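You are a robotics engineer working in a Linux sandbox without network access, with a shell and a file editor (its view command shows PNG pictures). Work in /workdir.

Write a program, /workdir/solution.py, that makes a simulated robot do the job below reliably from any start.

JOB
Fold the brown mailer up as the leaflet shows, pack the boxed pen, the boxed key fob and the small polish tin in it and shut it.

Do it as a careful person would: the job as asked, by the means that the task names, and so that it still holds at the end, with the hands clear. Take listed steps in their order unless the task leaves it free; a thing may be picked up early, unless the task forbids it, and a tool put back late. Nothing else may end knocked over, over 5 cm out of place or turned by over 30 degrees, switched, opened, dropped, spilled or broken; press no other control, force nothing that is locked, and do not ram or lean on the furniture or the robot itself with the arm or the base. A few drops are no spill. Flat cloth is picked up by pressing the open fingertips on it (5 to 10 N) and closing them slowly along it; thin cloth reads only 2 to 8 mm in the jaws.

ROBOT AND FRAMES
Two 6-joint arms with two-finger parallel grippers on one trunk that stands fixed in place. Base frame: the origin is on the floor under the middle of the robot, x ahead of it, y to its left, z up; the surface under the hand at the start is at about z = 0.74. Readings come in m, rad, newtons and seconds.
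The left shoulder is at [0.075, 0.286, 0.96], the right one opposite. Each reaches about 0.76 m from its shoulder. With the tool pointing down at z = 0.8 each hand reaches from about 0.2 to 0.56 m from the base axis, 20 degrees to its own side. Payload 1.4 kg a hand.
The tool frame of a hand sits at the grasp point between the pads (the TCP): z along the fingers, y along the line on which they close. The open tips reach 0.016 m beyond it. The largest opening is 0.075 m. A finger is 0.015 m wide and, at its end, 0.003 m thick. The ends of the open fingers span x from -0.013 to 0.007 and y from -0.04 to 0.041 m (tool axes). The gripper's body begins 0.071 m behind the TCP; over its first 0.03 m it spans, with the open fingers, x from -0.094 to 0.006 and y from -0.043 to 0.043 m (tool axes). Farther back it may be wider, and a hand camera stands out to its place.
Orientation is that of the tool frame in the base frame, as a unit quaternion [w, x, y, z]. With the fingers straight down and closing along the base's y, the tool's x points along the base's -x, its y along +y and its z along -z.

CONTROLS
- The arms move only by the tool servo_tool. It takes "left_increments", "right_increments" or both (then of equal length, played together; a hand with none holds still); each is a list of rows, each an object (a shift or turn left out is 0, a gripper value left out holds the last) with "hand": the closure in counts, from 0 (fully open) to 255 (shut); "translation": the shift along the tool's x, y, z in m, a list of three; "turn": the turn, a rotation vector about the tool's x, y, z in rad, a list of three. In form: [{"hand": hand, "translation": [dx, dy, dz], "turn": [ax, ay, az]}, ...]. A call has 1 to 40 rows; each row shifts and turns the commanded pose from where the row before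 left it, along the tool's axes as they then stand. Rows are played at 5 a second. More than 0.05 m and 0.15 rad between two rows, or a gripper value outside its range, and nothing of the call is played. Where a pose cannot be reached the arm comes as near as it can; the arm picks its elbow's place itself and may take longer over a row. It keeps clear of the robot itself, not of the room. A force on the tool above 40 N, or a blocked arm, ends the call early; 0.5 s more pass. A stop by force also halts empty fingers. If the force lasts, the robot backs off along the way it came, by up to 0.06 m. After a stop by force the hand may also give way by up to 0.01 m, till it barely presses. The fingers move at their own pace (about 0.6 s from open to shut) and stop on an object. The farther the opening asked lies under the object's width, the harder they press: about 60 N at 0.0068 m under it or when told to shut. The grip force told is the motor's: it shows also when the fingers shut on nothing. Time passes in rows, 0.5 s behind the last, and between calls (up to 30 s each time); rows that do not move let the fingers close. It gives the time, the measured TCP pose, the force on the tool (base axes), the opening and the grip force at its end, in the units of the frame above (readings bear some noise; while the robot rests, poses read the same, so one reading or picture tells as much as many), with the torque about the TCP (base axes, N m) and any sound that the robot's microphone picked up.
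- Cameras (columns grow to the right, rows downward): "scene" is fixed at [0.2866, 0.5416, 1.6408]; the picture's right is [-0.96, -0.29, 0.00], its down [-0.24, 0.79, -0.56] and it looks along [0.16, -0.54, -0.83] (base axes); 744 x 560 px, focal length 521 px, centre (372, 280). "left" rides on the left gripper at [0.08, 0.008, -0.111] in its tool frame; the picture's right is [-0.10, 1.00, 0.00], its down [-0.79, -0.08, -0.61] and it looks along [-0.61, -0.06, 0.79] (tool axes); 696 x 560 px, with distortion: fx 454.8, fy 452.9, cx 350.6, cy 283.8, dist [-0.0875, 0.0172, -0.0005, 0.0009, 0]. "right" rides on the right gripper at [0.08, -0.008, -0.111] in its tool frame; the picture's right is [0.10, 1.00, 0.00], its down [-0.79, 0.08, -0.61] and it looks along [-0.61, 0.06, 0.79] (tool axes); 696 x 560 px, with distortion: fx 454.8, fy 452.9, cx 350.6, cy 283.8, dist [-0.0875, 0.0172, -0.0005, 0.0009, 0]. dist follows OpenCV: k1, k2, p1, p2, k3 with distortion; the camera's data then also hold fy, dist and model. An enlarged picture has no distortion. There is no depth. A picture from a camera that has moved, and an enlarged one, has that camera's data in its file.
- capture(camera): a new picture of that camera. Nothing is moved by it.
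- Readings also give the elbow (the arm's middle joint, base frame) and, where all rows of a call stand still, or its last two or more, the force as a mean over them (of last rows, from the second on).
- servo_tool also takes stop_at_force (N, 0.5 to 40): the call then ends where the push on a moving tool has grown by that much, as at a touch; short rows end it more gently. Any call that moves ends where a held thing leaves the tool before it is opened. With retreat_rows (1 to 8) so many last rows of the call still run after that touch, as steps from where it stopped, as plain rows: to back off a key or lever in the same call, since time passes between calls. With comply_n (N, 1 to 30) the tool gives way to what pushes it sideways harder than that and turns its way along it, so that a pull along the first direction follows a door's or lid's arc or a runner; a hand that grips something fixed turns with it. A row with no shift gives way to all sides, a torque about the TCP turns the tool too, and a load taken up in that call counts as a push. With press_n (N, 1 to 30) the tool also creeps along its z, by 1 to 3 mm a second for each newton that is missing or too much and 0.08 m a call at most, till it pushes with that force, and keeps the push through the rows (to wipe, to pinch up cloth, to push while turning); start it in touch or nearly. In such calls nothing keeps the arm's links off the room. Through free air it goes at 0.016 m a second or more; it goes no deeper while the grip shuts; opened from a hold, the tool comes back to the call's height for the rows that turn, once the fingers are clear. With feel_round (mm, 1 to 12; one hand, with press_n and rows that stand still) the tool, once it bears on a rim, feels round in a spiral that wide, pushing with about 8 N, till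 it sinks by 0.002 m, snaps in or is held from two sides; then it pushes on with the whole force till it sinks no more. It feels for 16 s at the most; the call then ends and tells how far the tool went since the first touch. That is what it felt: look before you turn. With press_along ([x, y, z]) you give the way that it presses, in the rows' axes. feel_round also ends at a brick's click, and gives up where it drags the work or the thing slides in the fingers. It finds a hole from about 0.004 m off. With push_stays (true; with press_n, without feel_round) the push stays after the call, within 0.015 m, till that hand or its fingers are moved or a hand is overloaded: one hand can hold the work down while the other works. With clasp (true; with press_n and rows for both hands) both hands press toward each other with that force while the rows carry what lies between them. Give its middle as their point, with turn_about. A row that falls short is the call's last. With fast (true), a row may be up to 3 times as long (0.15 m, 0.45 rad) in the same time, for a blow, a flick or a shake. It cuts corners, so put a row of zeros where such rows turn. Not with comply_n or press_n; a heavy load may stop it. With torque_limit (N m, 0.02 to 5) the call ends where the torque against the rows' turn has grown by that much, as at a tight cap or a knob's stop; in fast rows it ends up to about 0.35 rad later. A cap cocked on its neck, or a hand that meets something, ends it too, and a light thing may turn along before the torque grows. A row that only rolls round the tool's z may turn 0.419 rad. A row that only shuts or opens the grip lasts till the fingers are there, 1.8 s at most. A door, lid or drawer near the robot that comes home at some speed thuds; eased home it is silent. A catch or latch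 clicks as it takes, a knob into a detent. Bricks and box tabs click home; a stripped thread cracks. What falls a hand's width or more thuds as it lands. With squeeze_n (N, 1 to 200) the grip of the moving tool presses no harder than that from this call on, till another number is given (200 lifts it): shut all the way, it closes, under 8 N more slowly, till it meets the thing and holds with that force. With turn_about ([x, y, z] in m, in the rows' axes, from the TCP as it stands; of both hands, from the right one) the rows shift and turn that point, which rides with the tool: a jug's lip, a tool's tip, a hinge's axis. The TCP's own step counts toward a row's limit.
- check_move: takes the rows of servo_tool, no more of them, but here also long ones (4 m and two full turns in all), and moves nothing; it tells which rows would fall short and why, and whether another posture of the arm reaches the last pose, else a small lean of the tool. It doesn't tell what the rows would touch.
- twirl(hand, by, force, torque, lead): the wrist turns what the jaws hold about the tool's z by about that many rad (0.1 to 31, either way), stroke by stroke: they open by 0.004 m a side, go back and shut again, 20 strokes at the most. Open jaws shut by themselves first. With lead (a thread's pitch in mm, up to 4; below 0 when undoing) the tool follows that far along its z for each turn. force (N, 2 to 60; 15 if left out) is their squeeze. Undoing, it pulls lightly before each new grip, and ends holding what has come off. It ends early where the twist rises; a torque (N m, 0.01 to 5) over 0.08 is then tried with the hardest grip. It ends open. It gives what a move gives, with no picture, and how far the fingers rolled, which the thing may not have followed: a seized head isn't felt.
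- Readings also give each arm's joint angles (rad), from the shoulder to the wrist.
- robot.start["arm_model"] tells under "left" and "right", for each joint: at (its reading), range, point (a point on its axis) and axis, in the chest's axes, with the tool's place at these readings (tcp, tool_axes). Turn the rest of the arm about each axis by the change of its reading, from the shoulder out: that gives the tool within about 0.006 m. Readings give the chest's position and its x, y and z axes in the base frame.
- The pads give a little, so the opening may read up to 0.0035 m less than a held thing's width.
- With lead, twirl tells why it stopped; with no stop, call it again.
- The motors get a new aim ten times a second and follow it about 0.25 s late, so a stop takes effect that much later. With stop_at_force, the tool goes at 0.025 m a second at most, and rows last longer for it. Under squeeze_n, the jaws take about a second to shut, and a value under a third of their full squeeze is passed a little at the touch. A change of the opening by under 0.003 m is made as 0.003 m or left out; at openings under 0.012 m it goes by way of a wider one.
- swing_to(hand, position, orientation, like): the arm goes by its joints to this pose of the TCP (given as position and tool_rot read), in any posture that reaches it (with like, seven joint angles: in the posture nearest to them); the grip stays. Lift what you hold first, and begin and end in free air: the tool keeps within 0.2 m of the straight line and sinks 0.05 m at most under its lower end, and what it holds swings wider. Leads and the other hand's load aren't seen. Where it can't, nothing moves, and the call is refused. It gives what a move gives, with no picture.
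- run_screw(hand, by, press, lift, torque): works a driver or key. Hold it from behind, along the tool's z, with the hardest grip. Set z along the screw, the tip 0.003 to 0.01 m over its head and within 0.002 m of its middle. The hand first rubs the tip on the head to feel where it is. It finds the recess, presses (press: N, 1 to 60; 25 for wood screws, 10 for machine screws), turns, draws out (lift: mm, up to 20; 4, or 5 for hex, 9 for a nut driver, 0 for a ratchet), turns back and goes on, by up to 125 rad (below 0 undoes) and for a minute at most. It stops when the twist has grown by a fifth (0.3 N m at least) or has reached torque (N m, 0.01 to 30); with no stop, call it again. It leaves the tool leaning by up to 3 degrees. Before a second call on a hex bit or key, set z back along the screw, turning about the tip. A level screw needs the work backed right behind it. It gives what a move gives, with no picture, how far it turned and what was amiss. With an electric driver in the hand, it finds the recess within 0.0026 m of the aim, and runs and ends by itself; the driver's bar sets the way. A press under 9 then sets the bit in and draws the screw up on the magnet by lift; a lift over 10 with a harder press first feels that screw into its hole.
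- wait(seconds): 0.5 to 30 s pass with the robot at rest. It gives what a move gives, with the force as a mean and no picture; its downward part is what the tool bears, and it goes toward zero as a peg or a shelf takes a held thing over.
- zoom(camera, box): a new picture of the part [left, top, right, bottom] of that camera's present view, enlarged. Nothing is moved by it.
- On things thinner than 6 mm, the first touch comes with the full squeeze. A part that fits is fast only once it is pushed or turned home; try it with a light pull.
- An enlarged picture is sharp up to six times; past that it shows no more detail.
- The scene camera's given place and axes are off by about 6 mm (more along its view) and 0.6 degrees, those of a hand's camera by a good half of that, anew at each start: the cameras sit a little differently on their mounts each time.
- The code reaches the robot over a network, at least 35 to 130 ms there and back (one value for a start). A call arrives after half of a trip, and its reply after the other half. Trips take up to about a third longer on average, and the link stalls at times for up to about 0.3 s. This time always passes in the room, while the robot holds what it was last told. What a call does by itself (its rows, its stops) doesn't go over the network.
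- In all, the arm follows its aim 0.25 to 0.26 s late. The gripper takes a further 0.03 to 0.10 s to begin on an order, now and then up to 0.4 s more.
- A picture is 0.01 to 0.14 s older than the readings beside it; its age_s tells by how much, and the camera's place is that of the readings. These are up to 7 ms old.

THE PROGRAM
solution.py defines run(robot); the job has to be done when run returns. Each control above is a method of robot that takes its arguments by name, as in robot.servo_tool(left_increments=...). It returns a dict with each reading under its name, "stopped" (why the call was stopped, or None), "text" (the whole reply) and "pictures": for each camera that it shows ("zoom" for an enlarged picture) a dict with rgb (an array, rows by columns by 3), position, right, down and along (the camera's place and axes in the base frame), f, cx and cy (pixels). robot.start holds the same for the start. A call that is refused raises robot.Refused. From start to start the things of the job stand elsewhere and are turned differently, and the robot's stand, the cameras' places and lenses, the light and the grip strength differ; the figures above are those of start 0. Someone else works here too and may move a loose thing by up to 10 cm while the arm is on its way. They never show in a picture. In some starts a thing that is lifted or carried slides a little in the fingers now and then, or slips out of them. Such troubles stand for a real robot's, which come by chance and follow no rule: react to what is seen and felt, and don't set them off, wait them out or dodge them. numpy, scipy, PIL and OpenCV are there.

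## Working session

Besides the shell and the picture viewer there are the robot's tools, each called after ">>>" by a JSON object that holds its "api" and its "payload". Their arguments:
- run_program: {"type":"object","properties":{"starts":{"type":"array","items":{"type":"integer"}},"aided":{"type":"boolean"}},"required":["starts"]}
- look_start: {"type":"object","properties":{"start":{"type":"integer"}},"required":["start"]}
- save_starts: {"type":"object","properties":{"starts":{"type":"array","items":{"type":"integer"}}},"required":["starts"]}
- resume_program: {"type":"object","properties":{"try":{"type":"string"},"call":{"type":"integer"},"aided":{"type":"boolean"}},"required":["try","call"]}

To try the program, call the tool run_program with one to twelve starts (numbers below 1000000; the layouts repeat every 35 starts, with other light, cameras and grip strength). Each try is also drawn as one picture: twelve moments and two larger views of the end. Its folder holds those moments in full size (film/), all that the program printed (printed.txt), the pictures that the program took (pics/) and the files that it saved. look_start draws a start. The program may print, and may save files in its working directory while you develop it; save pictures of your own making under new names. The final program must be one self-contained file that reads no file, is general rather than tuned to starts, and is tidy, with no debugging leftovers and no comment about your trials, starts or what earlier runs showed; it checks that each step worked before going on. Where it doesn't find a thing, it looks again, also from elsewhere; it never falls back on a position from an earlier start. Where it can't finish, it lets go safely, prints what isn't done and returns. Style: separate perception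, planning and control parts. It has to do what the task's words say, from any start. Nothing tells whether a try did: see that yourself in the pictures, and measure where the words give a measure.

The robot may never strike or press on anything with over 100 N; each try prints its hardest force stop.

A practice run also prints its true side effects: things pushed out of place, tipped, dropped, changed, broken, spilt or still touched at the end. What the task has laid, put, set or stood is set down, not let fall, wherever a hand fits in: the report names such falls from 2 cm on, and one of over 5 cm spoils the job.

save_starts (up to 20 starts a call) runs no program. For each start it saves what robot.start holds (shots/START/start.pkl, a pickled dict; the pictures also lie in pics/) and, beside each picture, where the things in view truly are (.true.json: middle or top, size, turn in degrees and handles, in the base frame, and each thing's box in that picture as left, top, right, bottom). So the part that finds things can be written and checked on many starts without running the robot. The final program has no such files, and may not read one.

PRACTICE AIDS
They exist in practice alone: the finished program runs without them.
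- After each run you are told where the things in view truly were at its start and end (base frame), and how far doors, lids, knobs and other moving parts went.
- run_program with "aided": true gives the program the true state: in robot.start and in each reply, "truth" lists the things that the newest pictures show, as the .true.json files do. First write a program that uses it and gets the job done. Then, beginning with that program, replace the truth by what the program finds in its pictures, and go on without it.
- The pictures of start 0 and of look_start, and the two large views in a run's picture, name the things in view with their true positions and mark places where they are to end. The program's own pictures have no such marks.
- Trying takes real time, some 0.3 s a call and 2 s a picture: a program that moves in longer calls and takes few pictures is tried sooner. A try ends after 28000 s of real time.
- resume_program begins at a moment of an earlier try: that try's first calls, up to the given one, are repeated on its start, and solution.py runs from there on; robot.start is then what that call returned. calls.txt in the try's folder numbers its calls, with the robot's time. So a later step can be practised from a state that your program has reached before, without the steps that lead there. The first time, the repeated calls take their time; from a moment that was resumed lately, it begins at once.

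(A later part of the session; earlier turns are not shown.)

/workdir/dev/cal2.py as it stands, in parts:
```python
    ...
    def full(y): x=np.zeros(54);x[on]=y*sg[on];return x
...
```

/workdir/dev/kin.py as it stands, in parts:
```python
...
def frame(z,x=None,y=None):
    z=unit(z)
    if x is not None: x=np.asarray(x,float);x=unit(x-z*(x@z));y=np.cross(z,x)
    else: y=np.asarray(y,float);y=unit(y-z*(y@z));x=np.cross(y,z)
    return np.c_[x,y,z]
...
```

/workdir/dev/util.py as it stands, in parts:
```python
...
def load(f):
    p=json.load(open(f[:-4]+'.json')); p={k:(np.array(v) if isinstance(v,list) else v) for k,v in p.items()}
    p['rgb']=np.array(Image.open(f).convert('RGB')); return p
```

View /workdir/pics/leaf.png

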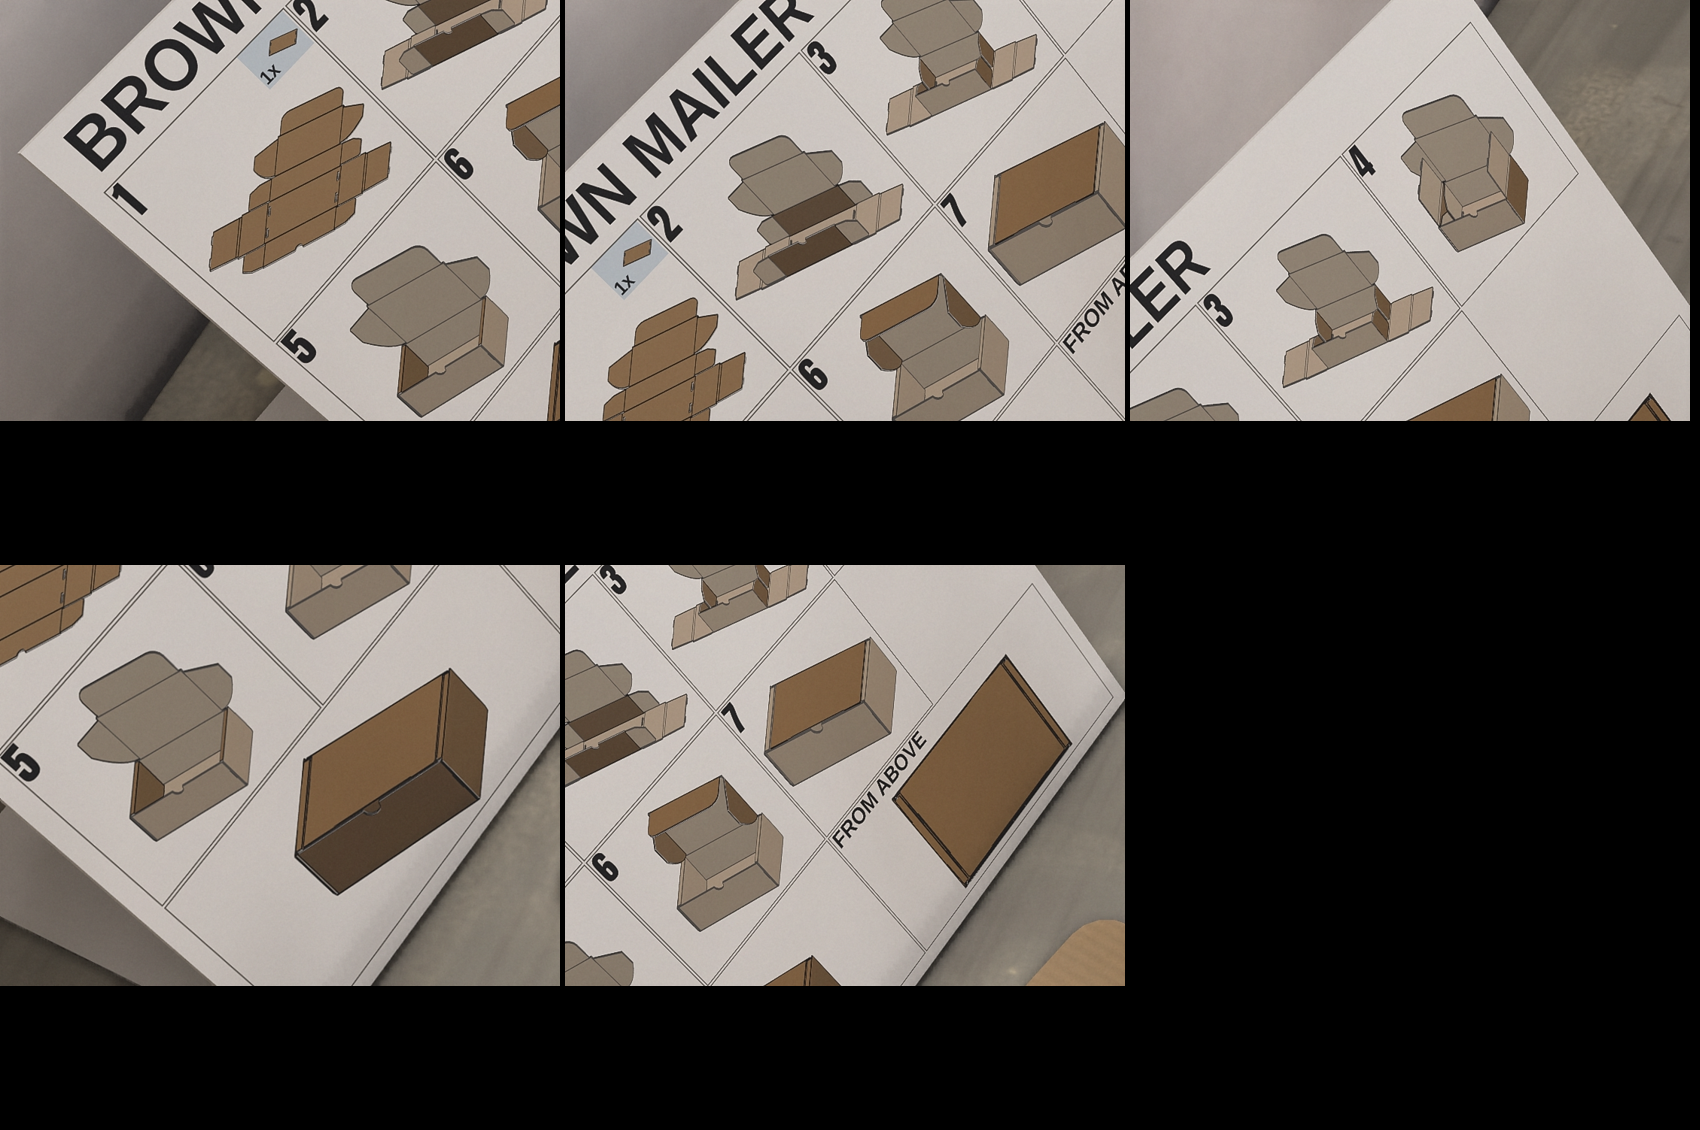

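View /workdir/pics/rect.png

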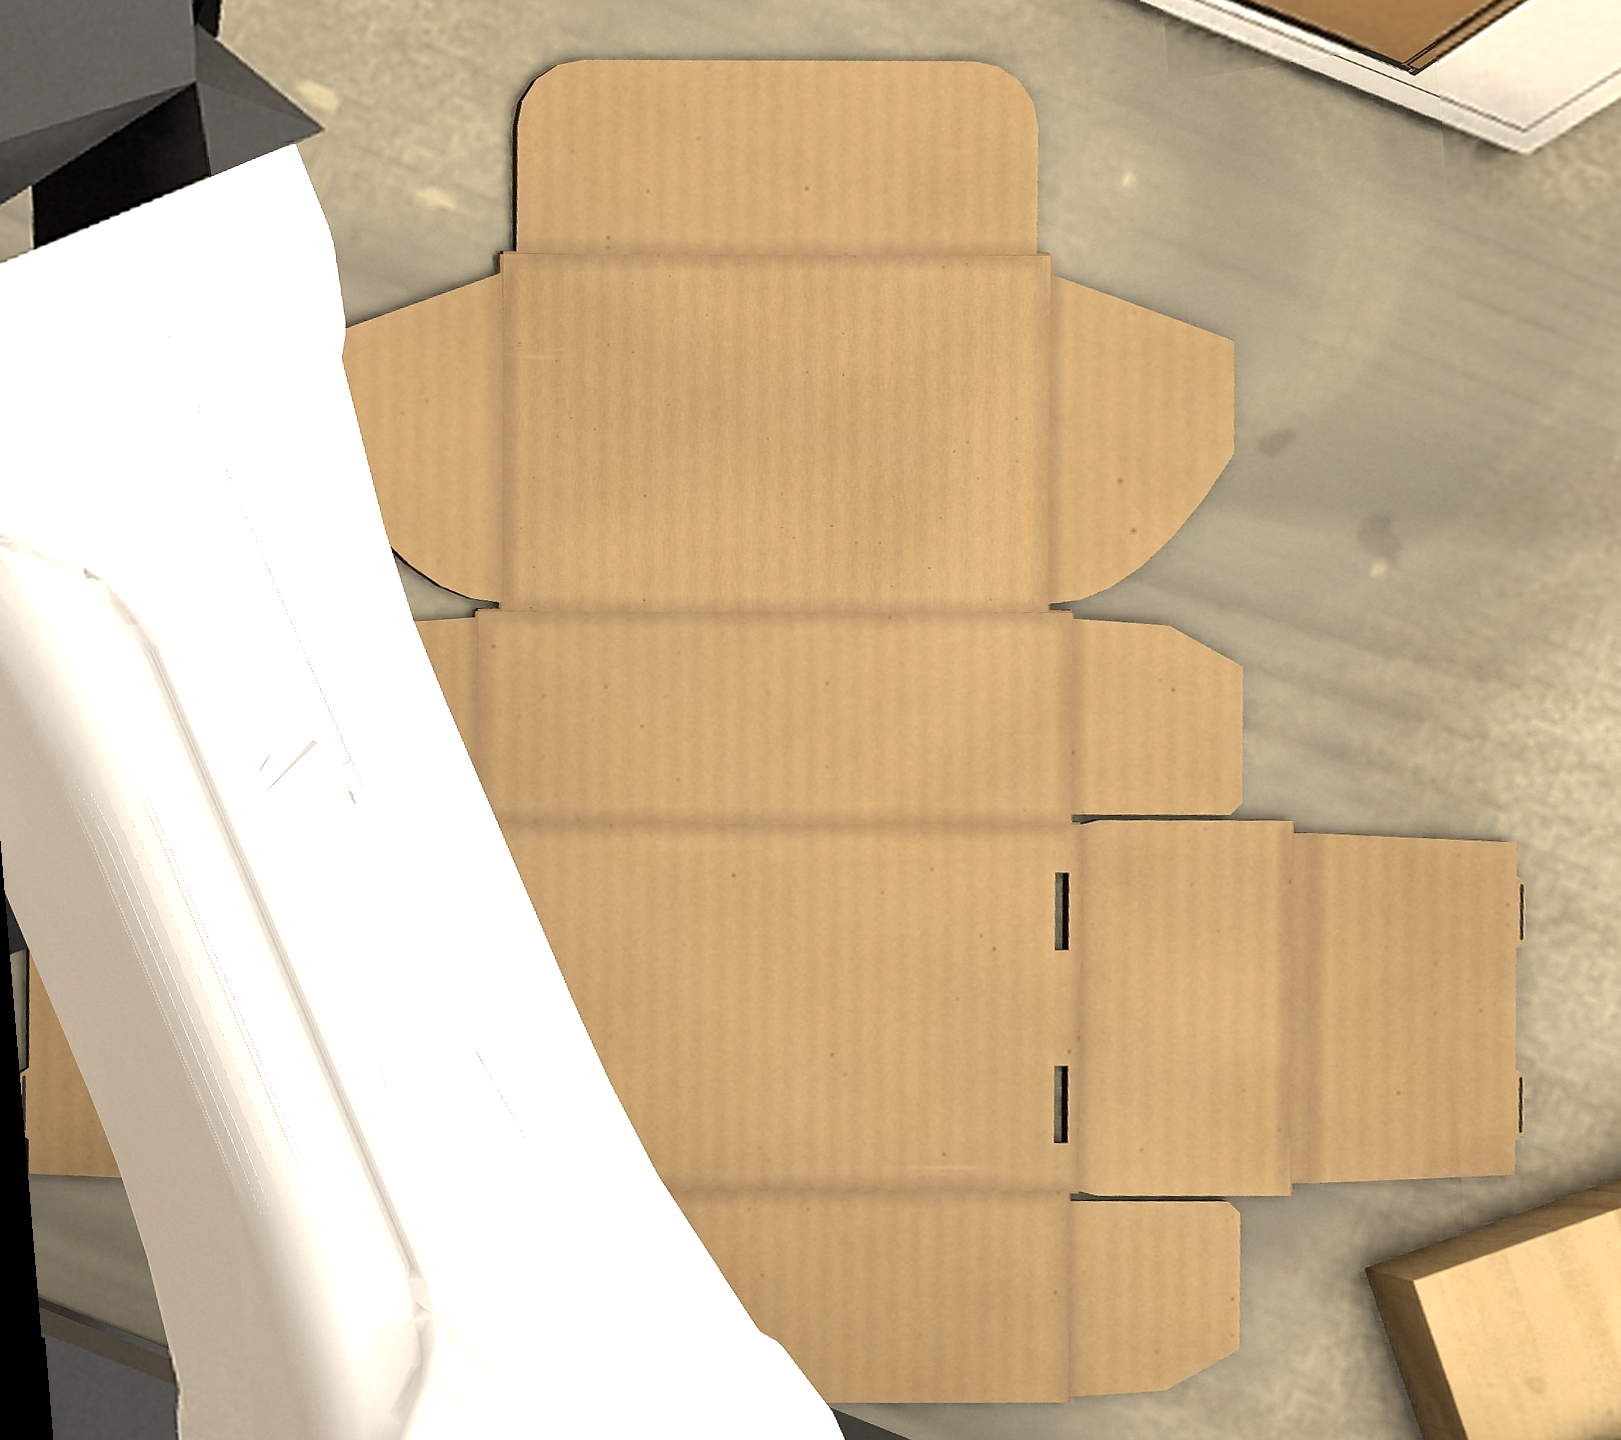

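View /workdir/pics/all.png

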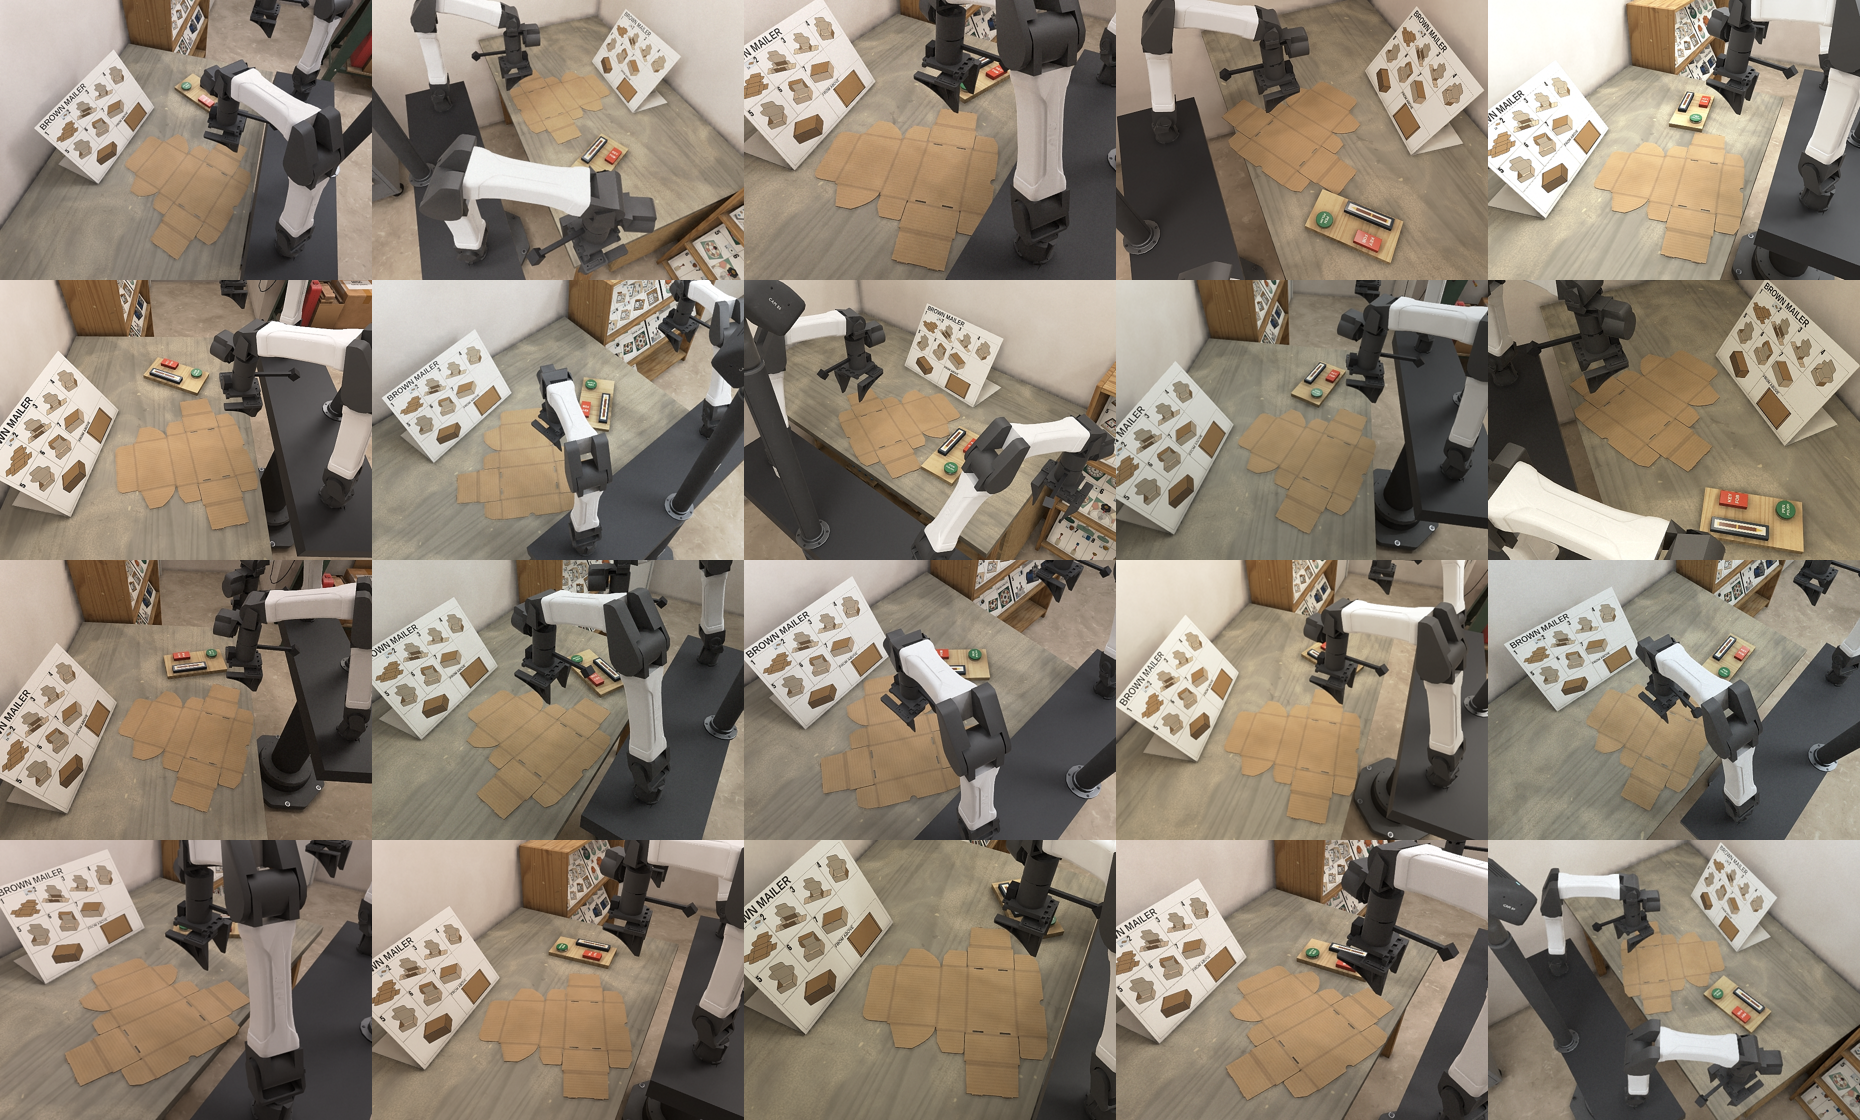

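```bash
mkdir -p /workdir/src; cd /workdir/src
cat > geo.py <<'E'
import cv2
import numpy as np
from scipy.optimize import least_squares
from scipy.sparse.csgraph import dijkstra
from scipy.spatial import ConvexHull
from scipy.spatial.transform import Rotation


class Trouble(Exception):
    """A step that cannot be planned or did not work."""


# ======================================================================================================================
# Geometry
# ======================================================================================================================

X, Y, Z = np.eye(3)
DEG = np.pi / 180
TABLE = 0.74
HANDS = ('left', 'right')
SIGN = {'left': 1, 'right': -1}
OTHER = {'left': 'right', 'right': 'left'}


def unit(vector):
    vector = np.asarray(vector, float)
    return vector / np.linalg.norm(vector, axis=-1, keepdims=True)


def rot(axis, angle=1.0):
    """Rotation matrices of the rotation vectors axis * angle."""
    vector = np.asarray(axis, float) * np.asarray(angle, float)[..., None]
    turns = np.linalg.norm(vector, axis=-1)[..., None, None] / np.pi
    skew = np.cross(np.eye(3), vector[..., None, :])
    return np.eye(3) + np.sinc(turns) * skew + 0.5 * np.sinc(turns / 2) ** 2 * (skew @ skew)


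def rotvec(matrix):
    return Rotation.from_matrix(matrix).as_rotvec()


def pose(turn=np.eye(3), place=(0, 0, 0)):
    turn, place = np.asarray(turn, float), np.asarray(place, float)
    result = np.zeros(np.broadcast_shapes(turn.shape[:-2], place.shape[:-1]) + (4, 4))
    result[..., :3, :3], result[..., :3, 3], result[..., 3, 3] = turn, place, 1
    return result


def shift(place):
    return pose(place=place)


def turned(matrix, vector):
    return (matrix[..., :3, :3] @ np.asarray(vector, float)[..., None])[..., 0]


def inv(frame):
    back = np.swapaxes(frame[..., :3, :3], -1, -2)
    return pose(back, -turned(back, frame[..., :3, 3]))


def apply(frame, points):
    return np.asarray(points, float) @ frame[:3, :3].T + frame[:3, 3]


def about(point, axis, angle):
    """Motion that turns about the line through the point."""
    turn = rot(axis, angle)
    return pose(turn, point - turned(turn, point))


def twist(vector):
    return pose(rot(vector[3:6]), vector[:3])


def untwist(frame):
    return np.r_[frame[:3, 3], rotvec(frame[:3, :3])]


def axes(z, x):
    """Orientation with the given z axis and its x axis as near as may be to the given one."""
    z = unit(z)
    y = unit(np.cross(z, x))
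    return np.stack(np.broadcast_arrays(np.cross(y, z), y, z), -1)


def on_table(x, y, yaw):
    return pose(rot(Z, yaw), np.stack(np.broadcast_arrays(x, y, TABLE), -1))


def heading(frame):
    return np.arctan2(frame[..., 1, 0], frame[..., 0, 0])


def gap(first, second):
    """Distance and angle between two poses."""
    step = untwist(inv(first) @ second)
    return np.linalg.norm(step[:3]), np.linalg.norm(step[3:])


def line(start, ends, step=0.01, turn=0.08):
    """Poses in small steps from the start through the ends."""
    path = []
    for end in ends:
        distance, angle = gap(start, end)
        count = max(1, int(np.ceil(max(distance / step, angle / turn))))
        path += [start @ twist(untwist(inv(start) @ end) * (k + 1) / count) for k in range(count)]
        start = end
    return path


def grid(*ranges):
    """All combinations of the values, as one flat array for each range."""
    return [values.ravel() for values in np.meshgrid(*ranges, indexing='ij')]


# ======================================================================================================================
# Model of an arm
# ======================================================================================================================

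STRAIGHT = np.array([0, 0, np.pi / 2, 0, np.pi / 2, 0])
LOWEST = np.array([-2.583, -1.536, 0.035, -1.536, 0.035, -2.059])
HIGHEST = np.array([3.019, 2.059, 3.054, 1.536, 3.107, 2.059])
OPEN = 0.075
TIP = 0.015


class Chain:
    """Kinematics of an arm; base and offset hold what calibration found out about it."""

    def __init__(self, hand):
        self.sign = side = SIGN[hand]
        places = [(0.06, 0.9191), (0.08, 0.96), (0.08, 1.224), (0.325, 1.284), (0.399, 1.284), (0.4343, 1.284)]
        self.points = np.array([(x, 0.3 * side, z) for x, z in places])
        self.axes = np.array([-side * Z, Y, Y, Y, side * Z, -side * X])
        self.home = pose(axes(X, -Z), [0.5653, 0.3 * side, 1.24])
        self.base, self.offset = np.eye(4), np.zeros(6)

    def links(self, joints):
        """How each link has moved from the straight posture."""
        steps = about(self.points, self.axes, joints + self.offset - STRAIGHT)
        frames = [self.base]
        for k in range(6):
            frames.append(frames[-1] @ steps[..., k, :, :])
        return np.stack(frames[1:], -3)

    def tool(self, joints):
        return self.links(joints)[..., 5, :, :] @ self.home

    def joint_lines(self, joints):
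        links = self.links(joints)
        return turned(links, self.points) + links[..., :3, 3], turned(links, self.axes)

    def jacobian(self, joints):
        points, directions = self.joint_lines(joints)
        return np.r_[np.cross(directions, self.tool(joints)[:3, 3] - points).T, directions.T]

    def solve(self, tool):
        """Joint angles for tool poses, and by how many rad they are within the arm's range."""
        tool = inv(self.base) @ tool
        wrist = tool[..., :3, 3] - 0.044 * tool[..., :3, 0] - 0.1663 * tool[..., :3, 2] - self.points[0]
        azimuth = np.arctan2(wrist[..., 1], wrist[..., 0])
        local = rot(Z, -azimuth) @ tool[..., :3, :3] @ self.home[:3, :3].T
        yaw = np.arcsin(np.clip(local[..., 1, 0], -1, 1))
        pitch = (np.arctan2(-local[..., 2, 0], local[..., 0, 0]) + 1.5) % (2 * np.pi) - 1.5
        rest = rot(Z, -yaw) @ rot(Y, -pitch) @ local
        roll = np.arctan2(rest[..., 2, 1], rest[..., 1, 1])
        out = np.hypot(wrist[..., 0], wrist[..., 1]) - 0.02 - 0.074 * np.cos(pitch)
        up = wrist[..., 2] - 0.0409 + 0.074 * np.sin(pitch)
        upper, fore, span = 0.264, np.hypot(0.245, 0.06), np.hypot(out, up)
        bend = np.arccos(np.clip((span ** 2 - upper ** 2 - fore ** 2) / (2 * upper * fore), -1, 1))
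        shoulder = np.arctan2(out, up) - np.arctan2(fore * np.sin(bend), upper + fore * np.cos(bend))
        elbow = bend + np.arctan2(0.06, 0.245)
        joints = np.stack([-self.sign * azimuth, shoulder, elbow, pitch - shoulder - elbow + np.pi / 2,
                           np.pi / 2 + self.sign * yaw, -self.sign * roll], -1) - self.offset
        margin = np.minimum(np.minimum(joints - LOWEST, HIGHEST - joints).min(-1), (bend - 0.25) / 2)
        return joints, margin - 10 * np.maximum(span - upper - fore, 0)


def finger_spheres():
    """Spheres that fill a finger, as x, y from the pad, z and radius in the tool's axes."""
    spheres = []
    for z, back, radius in ((0.0135, -0.0065, 0.0015), (0.007, -0.012, 0.002), (-0.001, -0.019, 0.003),
                            (-0.011, -0.028, 0.004), (-0.023, -0.038, 0.006), (-0.036, -0.05, 0.009),
                            (-0.051, -0.085, 0.012)):
        count = int((0.0065 - back - 2 * radius) / (0.008 + radius)) + 2
        spheres += [(x, radius, z, radius) for x in np.linspace(back + radius, 0.0065 - radius, count)]
    return np.array(spheres)


FINGER = finger_spheres()
PALM = np.array([(x, y, -0.079, 0.019) for x in np.linspace(-0.078, -0.01, 4) for y in (-0.028, 0, 0.028)]
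                + [(-0.044, 0, z, 0.034) for z in (-0.11, -0.135, -0.165)]
                + [(x, 0, -0.111, 0.009) for x in (0, 0.02, 0.04, 0.06)] + [(0.083, 0, -0.114, 0.022)])
LIMBS = np.array([(1, 0.08, z, 0.045) for z in (1.1, 1.16, 1.224)]
                 + [(2, x, 1.284, 0.042) for x in np.linspace(0.11, 0.325, 6)]
                 + [(3, 0.36, 1.32, 0.035), (3, 0.399, 1.33, 0.038)])
RADII = np.r_[FINGER[:, 3], FINGER[:, 3], PALM[:, 3], LIMBS[:, 3]]
DEPTHS = np.r_[FINGER[:, 2], FINGER[:, 2], PALM[:, 2], -np.ones(len(LIMBS))]


def hand_spheres(tool, width):
    finger = FINGER[:, :3] + Y * width / 2
    local = np.r_[finger, finger * [1, -1, 1], PALM[:, :3]]
    return local @ np.swapaxes(tool[..., :3, :3], -1, -2) + tool[..., None, :3, 3]


def arm_spheres(chain, joints, width):
    """Centres of the spheres that fill an arm; RADII holds their sizes."""
    links = chain.links(joints)
    carriers = links[..., LIMBS[:, 0].astype(int), :, :]
    limbs = turned(carriers, np.c_[LIMBS[:, 1], np.full(len(LIMBS), 0.3 * chain.sign), LIMBS[:, 2]])
    return np.concatenate([hand_spheres(links[..., 5, :, :] @ chain.home, width), limbs + carriers[..., :3, 3]], -2)
E
cat > box.py <<'E'
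from geo import *
# ======================================================================================================================
# Model of the mailer. Its frame lies under the middle of the floor panel: x towards the lid, y to the left.
# ======================================================================================================================

CARD = 0.003
HALF_DEPTH, HALF_WIDTH, HEIGHT = 0.0614, 0.1034, 0.0716


class Panel:
    """A panel as it lies in the flat blank, with the crease that joins it to its parent."""

    def __init__(self, parent, hinge, axis, outline):
        self.parent, self.hinge, self.axis = parent, np.r_[hinge, CARD / 2], axis
        outline = np.array(outline, float)
        following = np.roll(outline, -1, 0)
        area = np.sum(outline[:, 0] * following[:, 1] - outline[:, 1] * following[:, 0])
        self.outline = outline if area > 0 else outline[::-1]
        self.sides = ConvexHull(outline).equations
        self.outward = np.cross(Z, axis)


def make_panels():
    def mirrored(half):
        return half + [(x, -y) for x, y in half[::-1]]

    notch = [(-0.1315 + 0.011 * np.sin(a), 0.011 * np.cos(a)) for a in (1.05, 0.52, 0)]
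    corner = [(0.293 + 0.023 * np.sin(a), 0.0644 + 0.023 * np.cos(a)) for a in np.linspace(0, np.pi / 2, 5)]
    ear = [(0.0647, 0.0998), (0.0647, 0.153), (0.0683, 0.1568), (0.114, 0.1568), (0.1273, 0.1323), (0.13, 0.0998)]
    wing = [(0.135, 0.0924), (0.136, 0.1005), (0.14, 0.11), (0.147, 0.1205), (0.156, 0.1312), (0.183, 0.1535),
            (0.2223, 0.1535), (0.2443, 0.0924)]
    outer = [(-0.0625, 0.1034), (-0.0625, 0.1742), (0.0625, 0.1742), (0.0625, 0.1034)]
    top = [(-0.0585, 0.1742), (-0.0585, 0.181), (0.0585, 0.181), (0.0585, 0.1742)]
    inner = [(-0.0585, 0.181), (-0.0553, 0.249), (0.0553, 0.249), (0.0585, 0.181)]
    panels = {
        'floor': Panel(None, (0, 0), Y, mirrored([(-0.0614, 0.1034), (0.0614, 0.1034)])),
        'front wall': Panel('floor', (-0.0614, 0), Y,
                            mirrored(notch + [(-0.1315, 0.0998), (-0.0614, 0.0998)]) + [(-0.1205, 0)]),
        'back wall': Panel('floor', (0.0614, 0), -Y, mirrored([(0.0614, 0.0998), (0.1327, 0.0998)])),
        'lid': Panel('back wall', (0.1327, 0), -Y, mirrored([(0.1327, 0.0924), (0.2513, 0.0924)])),
        'tuck flap': Panel('lid', (0.2513, 0), -Y, mirrored([(0.2513, 0.0874)] + corner))}
    for side in HANDS:
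        for name, parent, outline in (('front ear', 'front wall', np.array(ear) * [-1, 1]),
                                      ('back ear', 'back wall', ear), ('lid wing', 'lid', wing),
                                      ('outer wall', 'floor', outer), ('wall top', f'{side} outer wall', top),
                                      ('inner wall', f'{side} wall top', inner)):
            outline = np.array(outline) * [1, SIGN[side]]
            panels[f'{side} {name}'] = Panel(parent, (0, outline[0, 1]), SIGN[side] * X, outline)
    return panels


PANELS = make_panels()
FLAT = {name: 0.0 for name in PANELS}


def panel_frames(folds):
    """How each panel has moved from the flat blank, for fold angles in degrees."""
    frames = {None: np.eye(4)}
    for name, panel in PANELS.items():
        frames[name] = frames[panel.parent] @ about(panel.hinge, panel.axis, folds[name] * DEG)
    del frames[None]
    return frames


def carried(name):
    """The panel and all that hang on it."""
    return [name] + [each for child, panel in PANELS.items() if panel.parent == name for each in carried(child)]
E
cd /workdir; python3 - <<'E'
import sys,pickle,numpy as np
sys.path.insert(0,'src');from box import *
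sys.path.insert(0,'dev');import kin
for s in (0,3,7,12,22):
    st=pickle.load(open(f'shots/{s}/start.pkl','rb'))
    q=np.delete(st['left_joint angles'],2);print(st['chest position'],np.round(Chain('left').tool(q)[:3,3]-st['left_position'],4),np.round(st['left_position'],2),np.round(st['right_position'],2),st['pictures']['scene']['position'],round(st['pictures']['scene']['f']))
rng=np.random.default_rng(0)
for h in HANDS:
    c=Chain(h);q=np.array([.5,.5,1.5,.5,1.5,0])+rng.uniform(-.7,.7,(50,6));print(np.abs(c.solve(c.tool(q))[0]-q).max(),np.abs(c.tool(q[0])-kin.Chain(h).fk(q[0])).max(),np.abs(c.jacobian(q[0])-kin.Chain(h).jac(q[0])[1]).max())
print(len(RADII),arm_spheres(c,q,.075).shape,PANELS['back wall'].outward,PANELS['left lid wing'].outward,PANELS['front wall'].outward)
E
python3 -c "import black" ; python3 -c "import pycodestyle"; python3 -c "import pyflakes"; python3 --version
```

```text
[0.0001, 0.0, 0.9599] [ 0.0001 -0.0001 -0.0003] [0.26 0.06 0.99] [ 0.23 -0.5   1.01] [0.2866 0.5416 1.6408] 521
[0.0002, 0.0, 0.9601] [ 0.0003  0.0001 -0.0001] [0.36 0.26 0.95] [ 0.28 -0.44  0.98] [ 0.1998 -0.4664  1.7137] 718
[0.0002, 0.0001, 0.9599] [-0.0001  0.0004  0.0001] [0.33 0.22 1.  ] [ 0.35 -0.48  0.95] [-0.2798 -0.5848  1.7982] 769
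[-0.0002, 0.0, 0.96] [-0.0006  0.     -0.0002] [0.34 0.2  0.95] [ 0.35 -0.48  0.95] [0.0418 0.4828 1.6983] 665
[0.0, -0.0, 0.9602] [-0.      0.0001  0.0003] [0.3  0.26 1.02] [ 0.3  -0.39  0.95] [-0.0791 -0.3285  1.6384] 769
5.10702591327572e-15 0.0 1.6653345369377348e-16
5.551115123125783e-15 2.220446049250313e-16 4.440892098500626e-16
83 (50, 83, 3) [1. 0. 0.] [0. 1. 0.] [-1.  0.  0.]
Python 3.13.15Traceback (most recent call last):
  File "<string>", line 1, in <module>
    import black
ModuleNotFoundError: No module named 'black'
Traceback (most recent call last):
  File "<string>", line 1, in <module>
    import pycodestyle
ModuleNotFoundError: No module named 'pycodestyle'
Traceback (most recent call last):
  File "<string>", line 1, in <module>
    import pyflakes
ModuleNotFoundError: No module named 'pyflakes'
```

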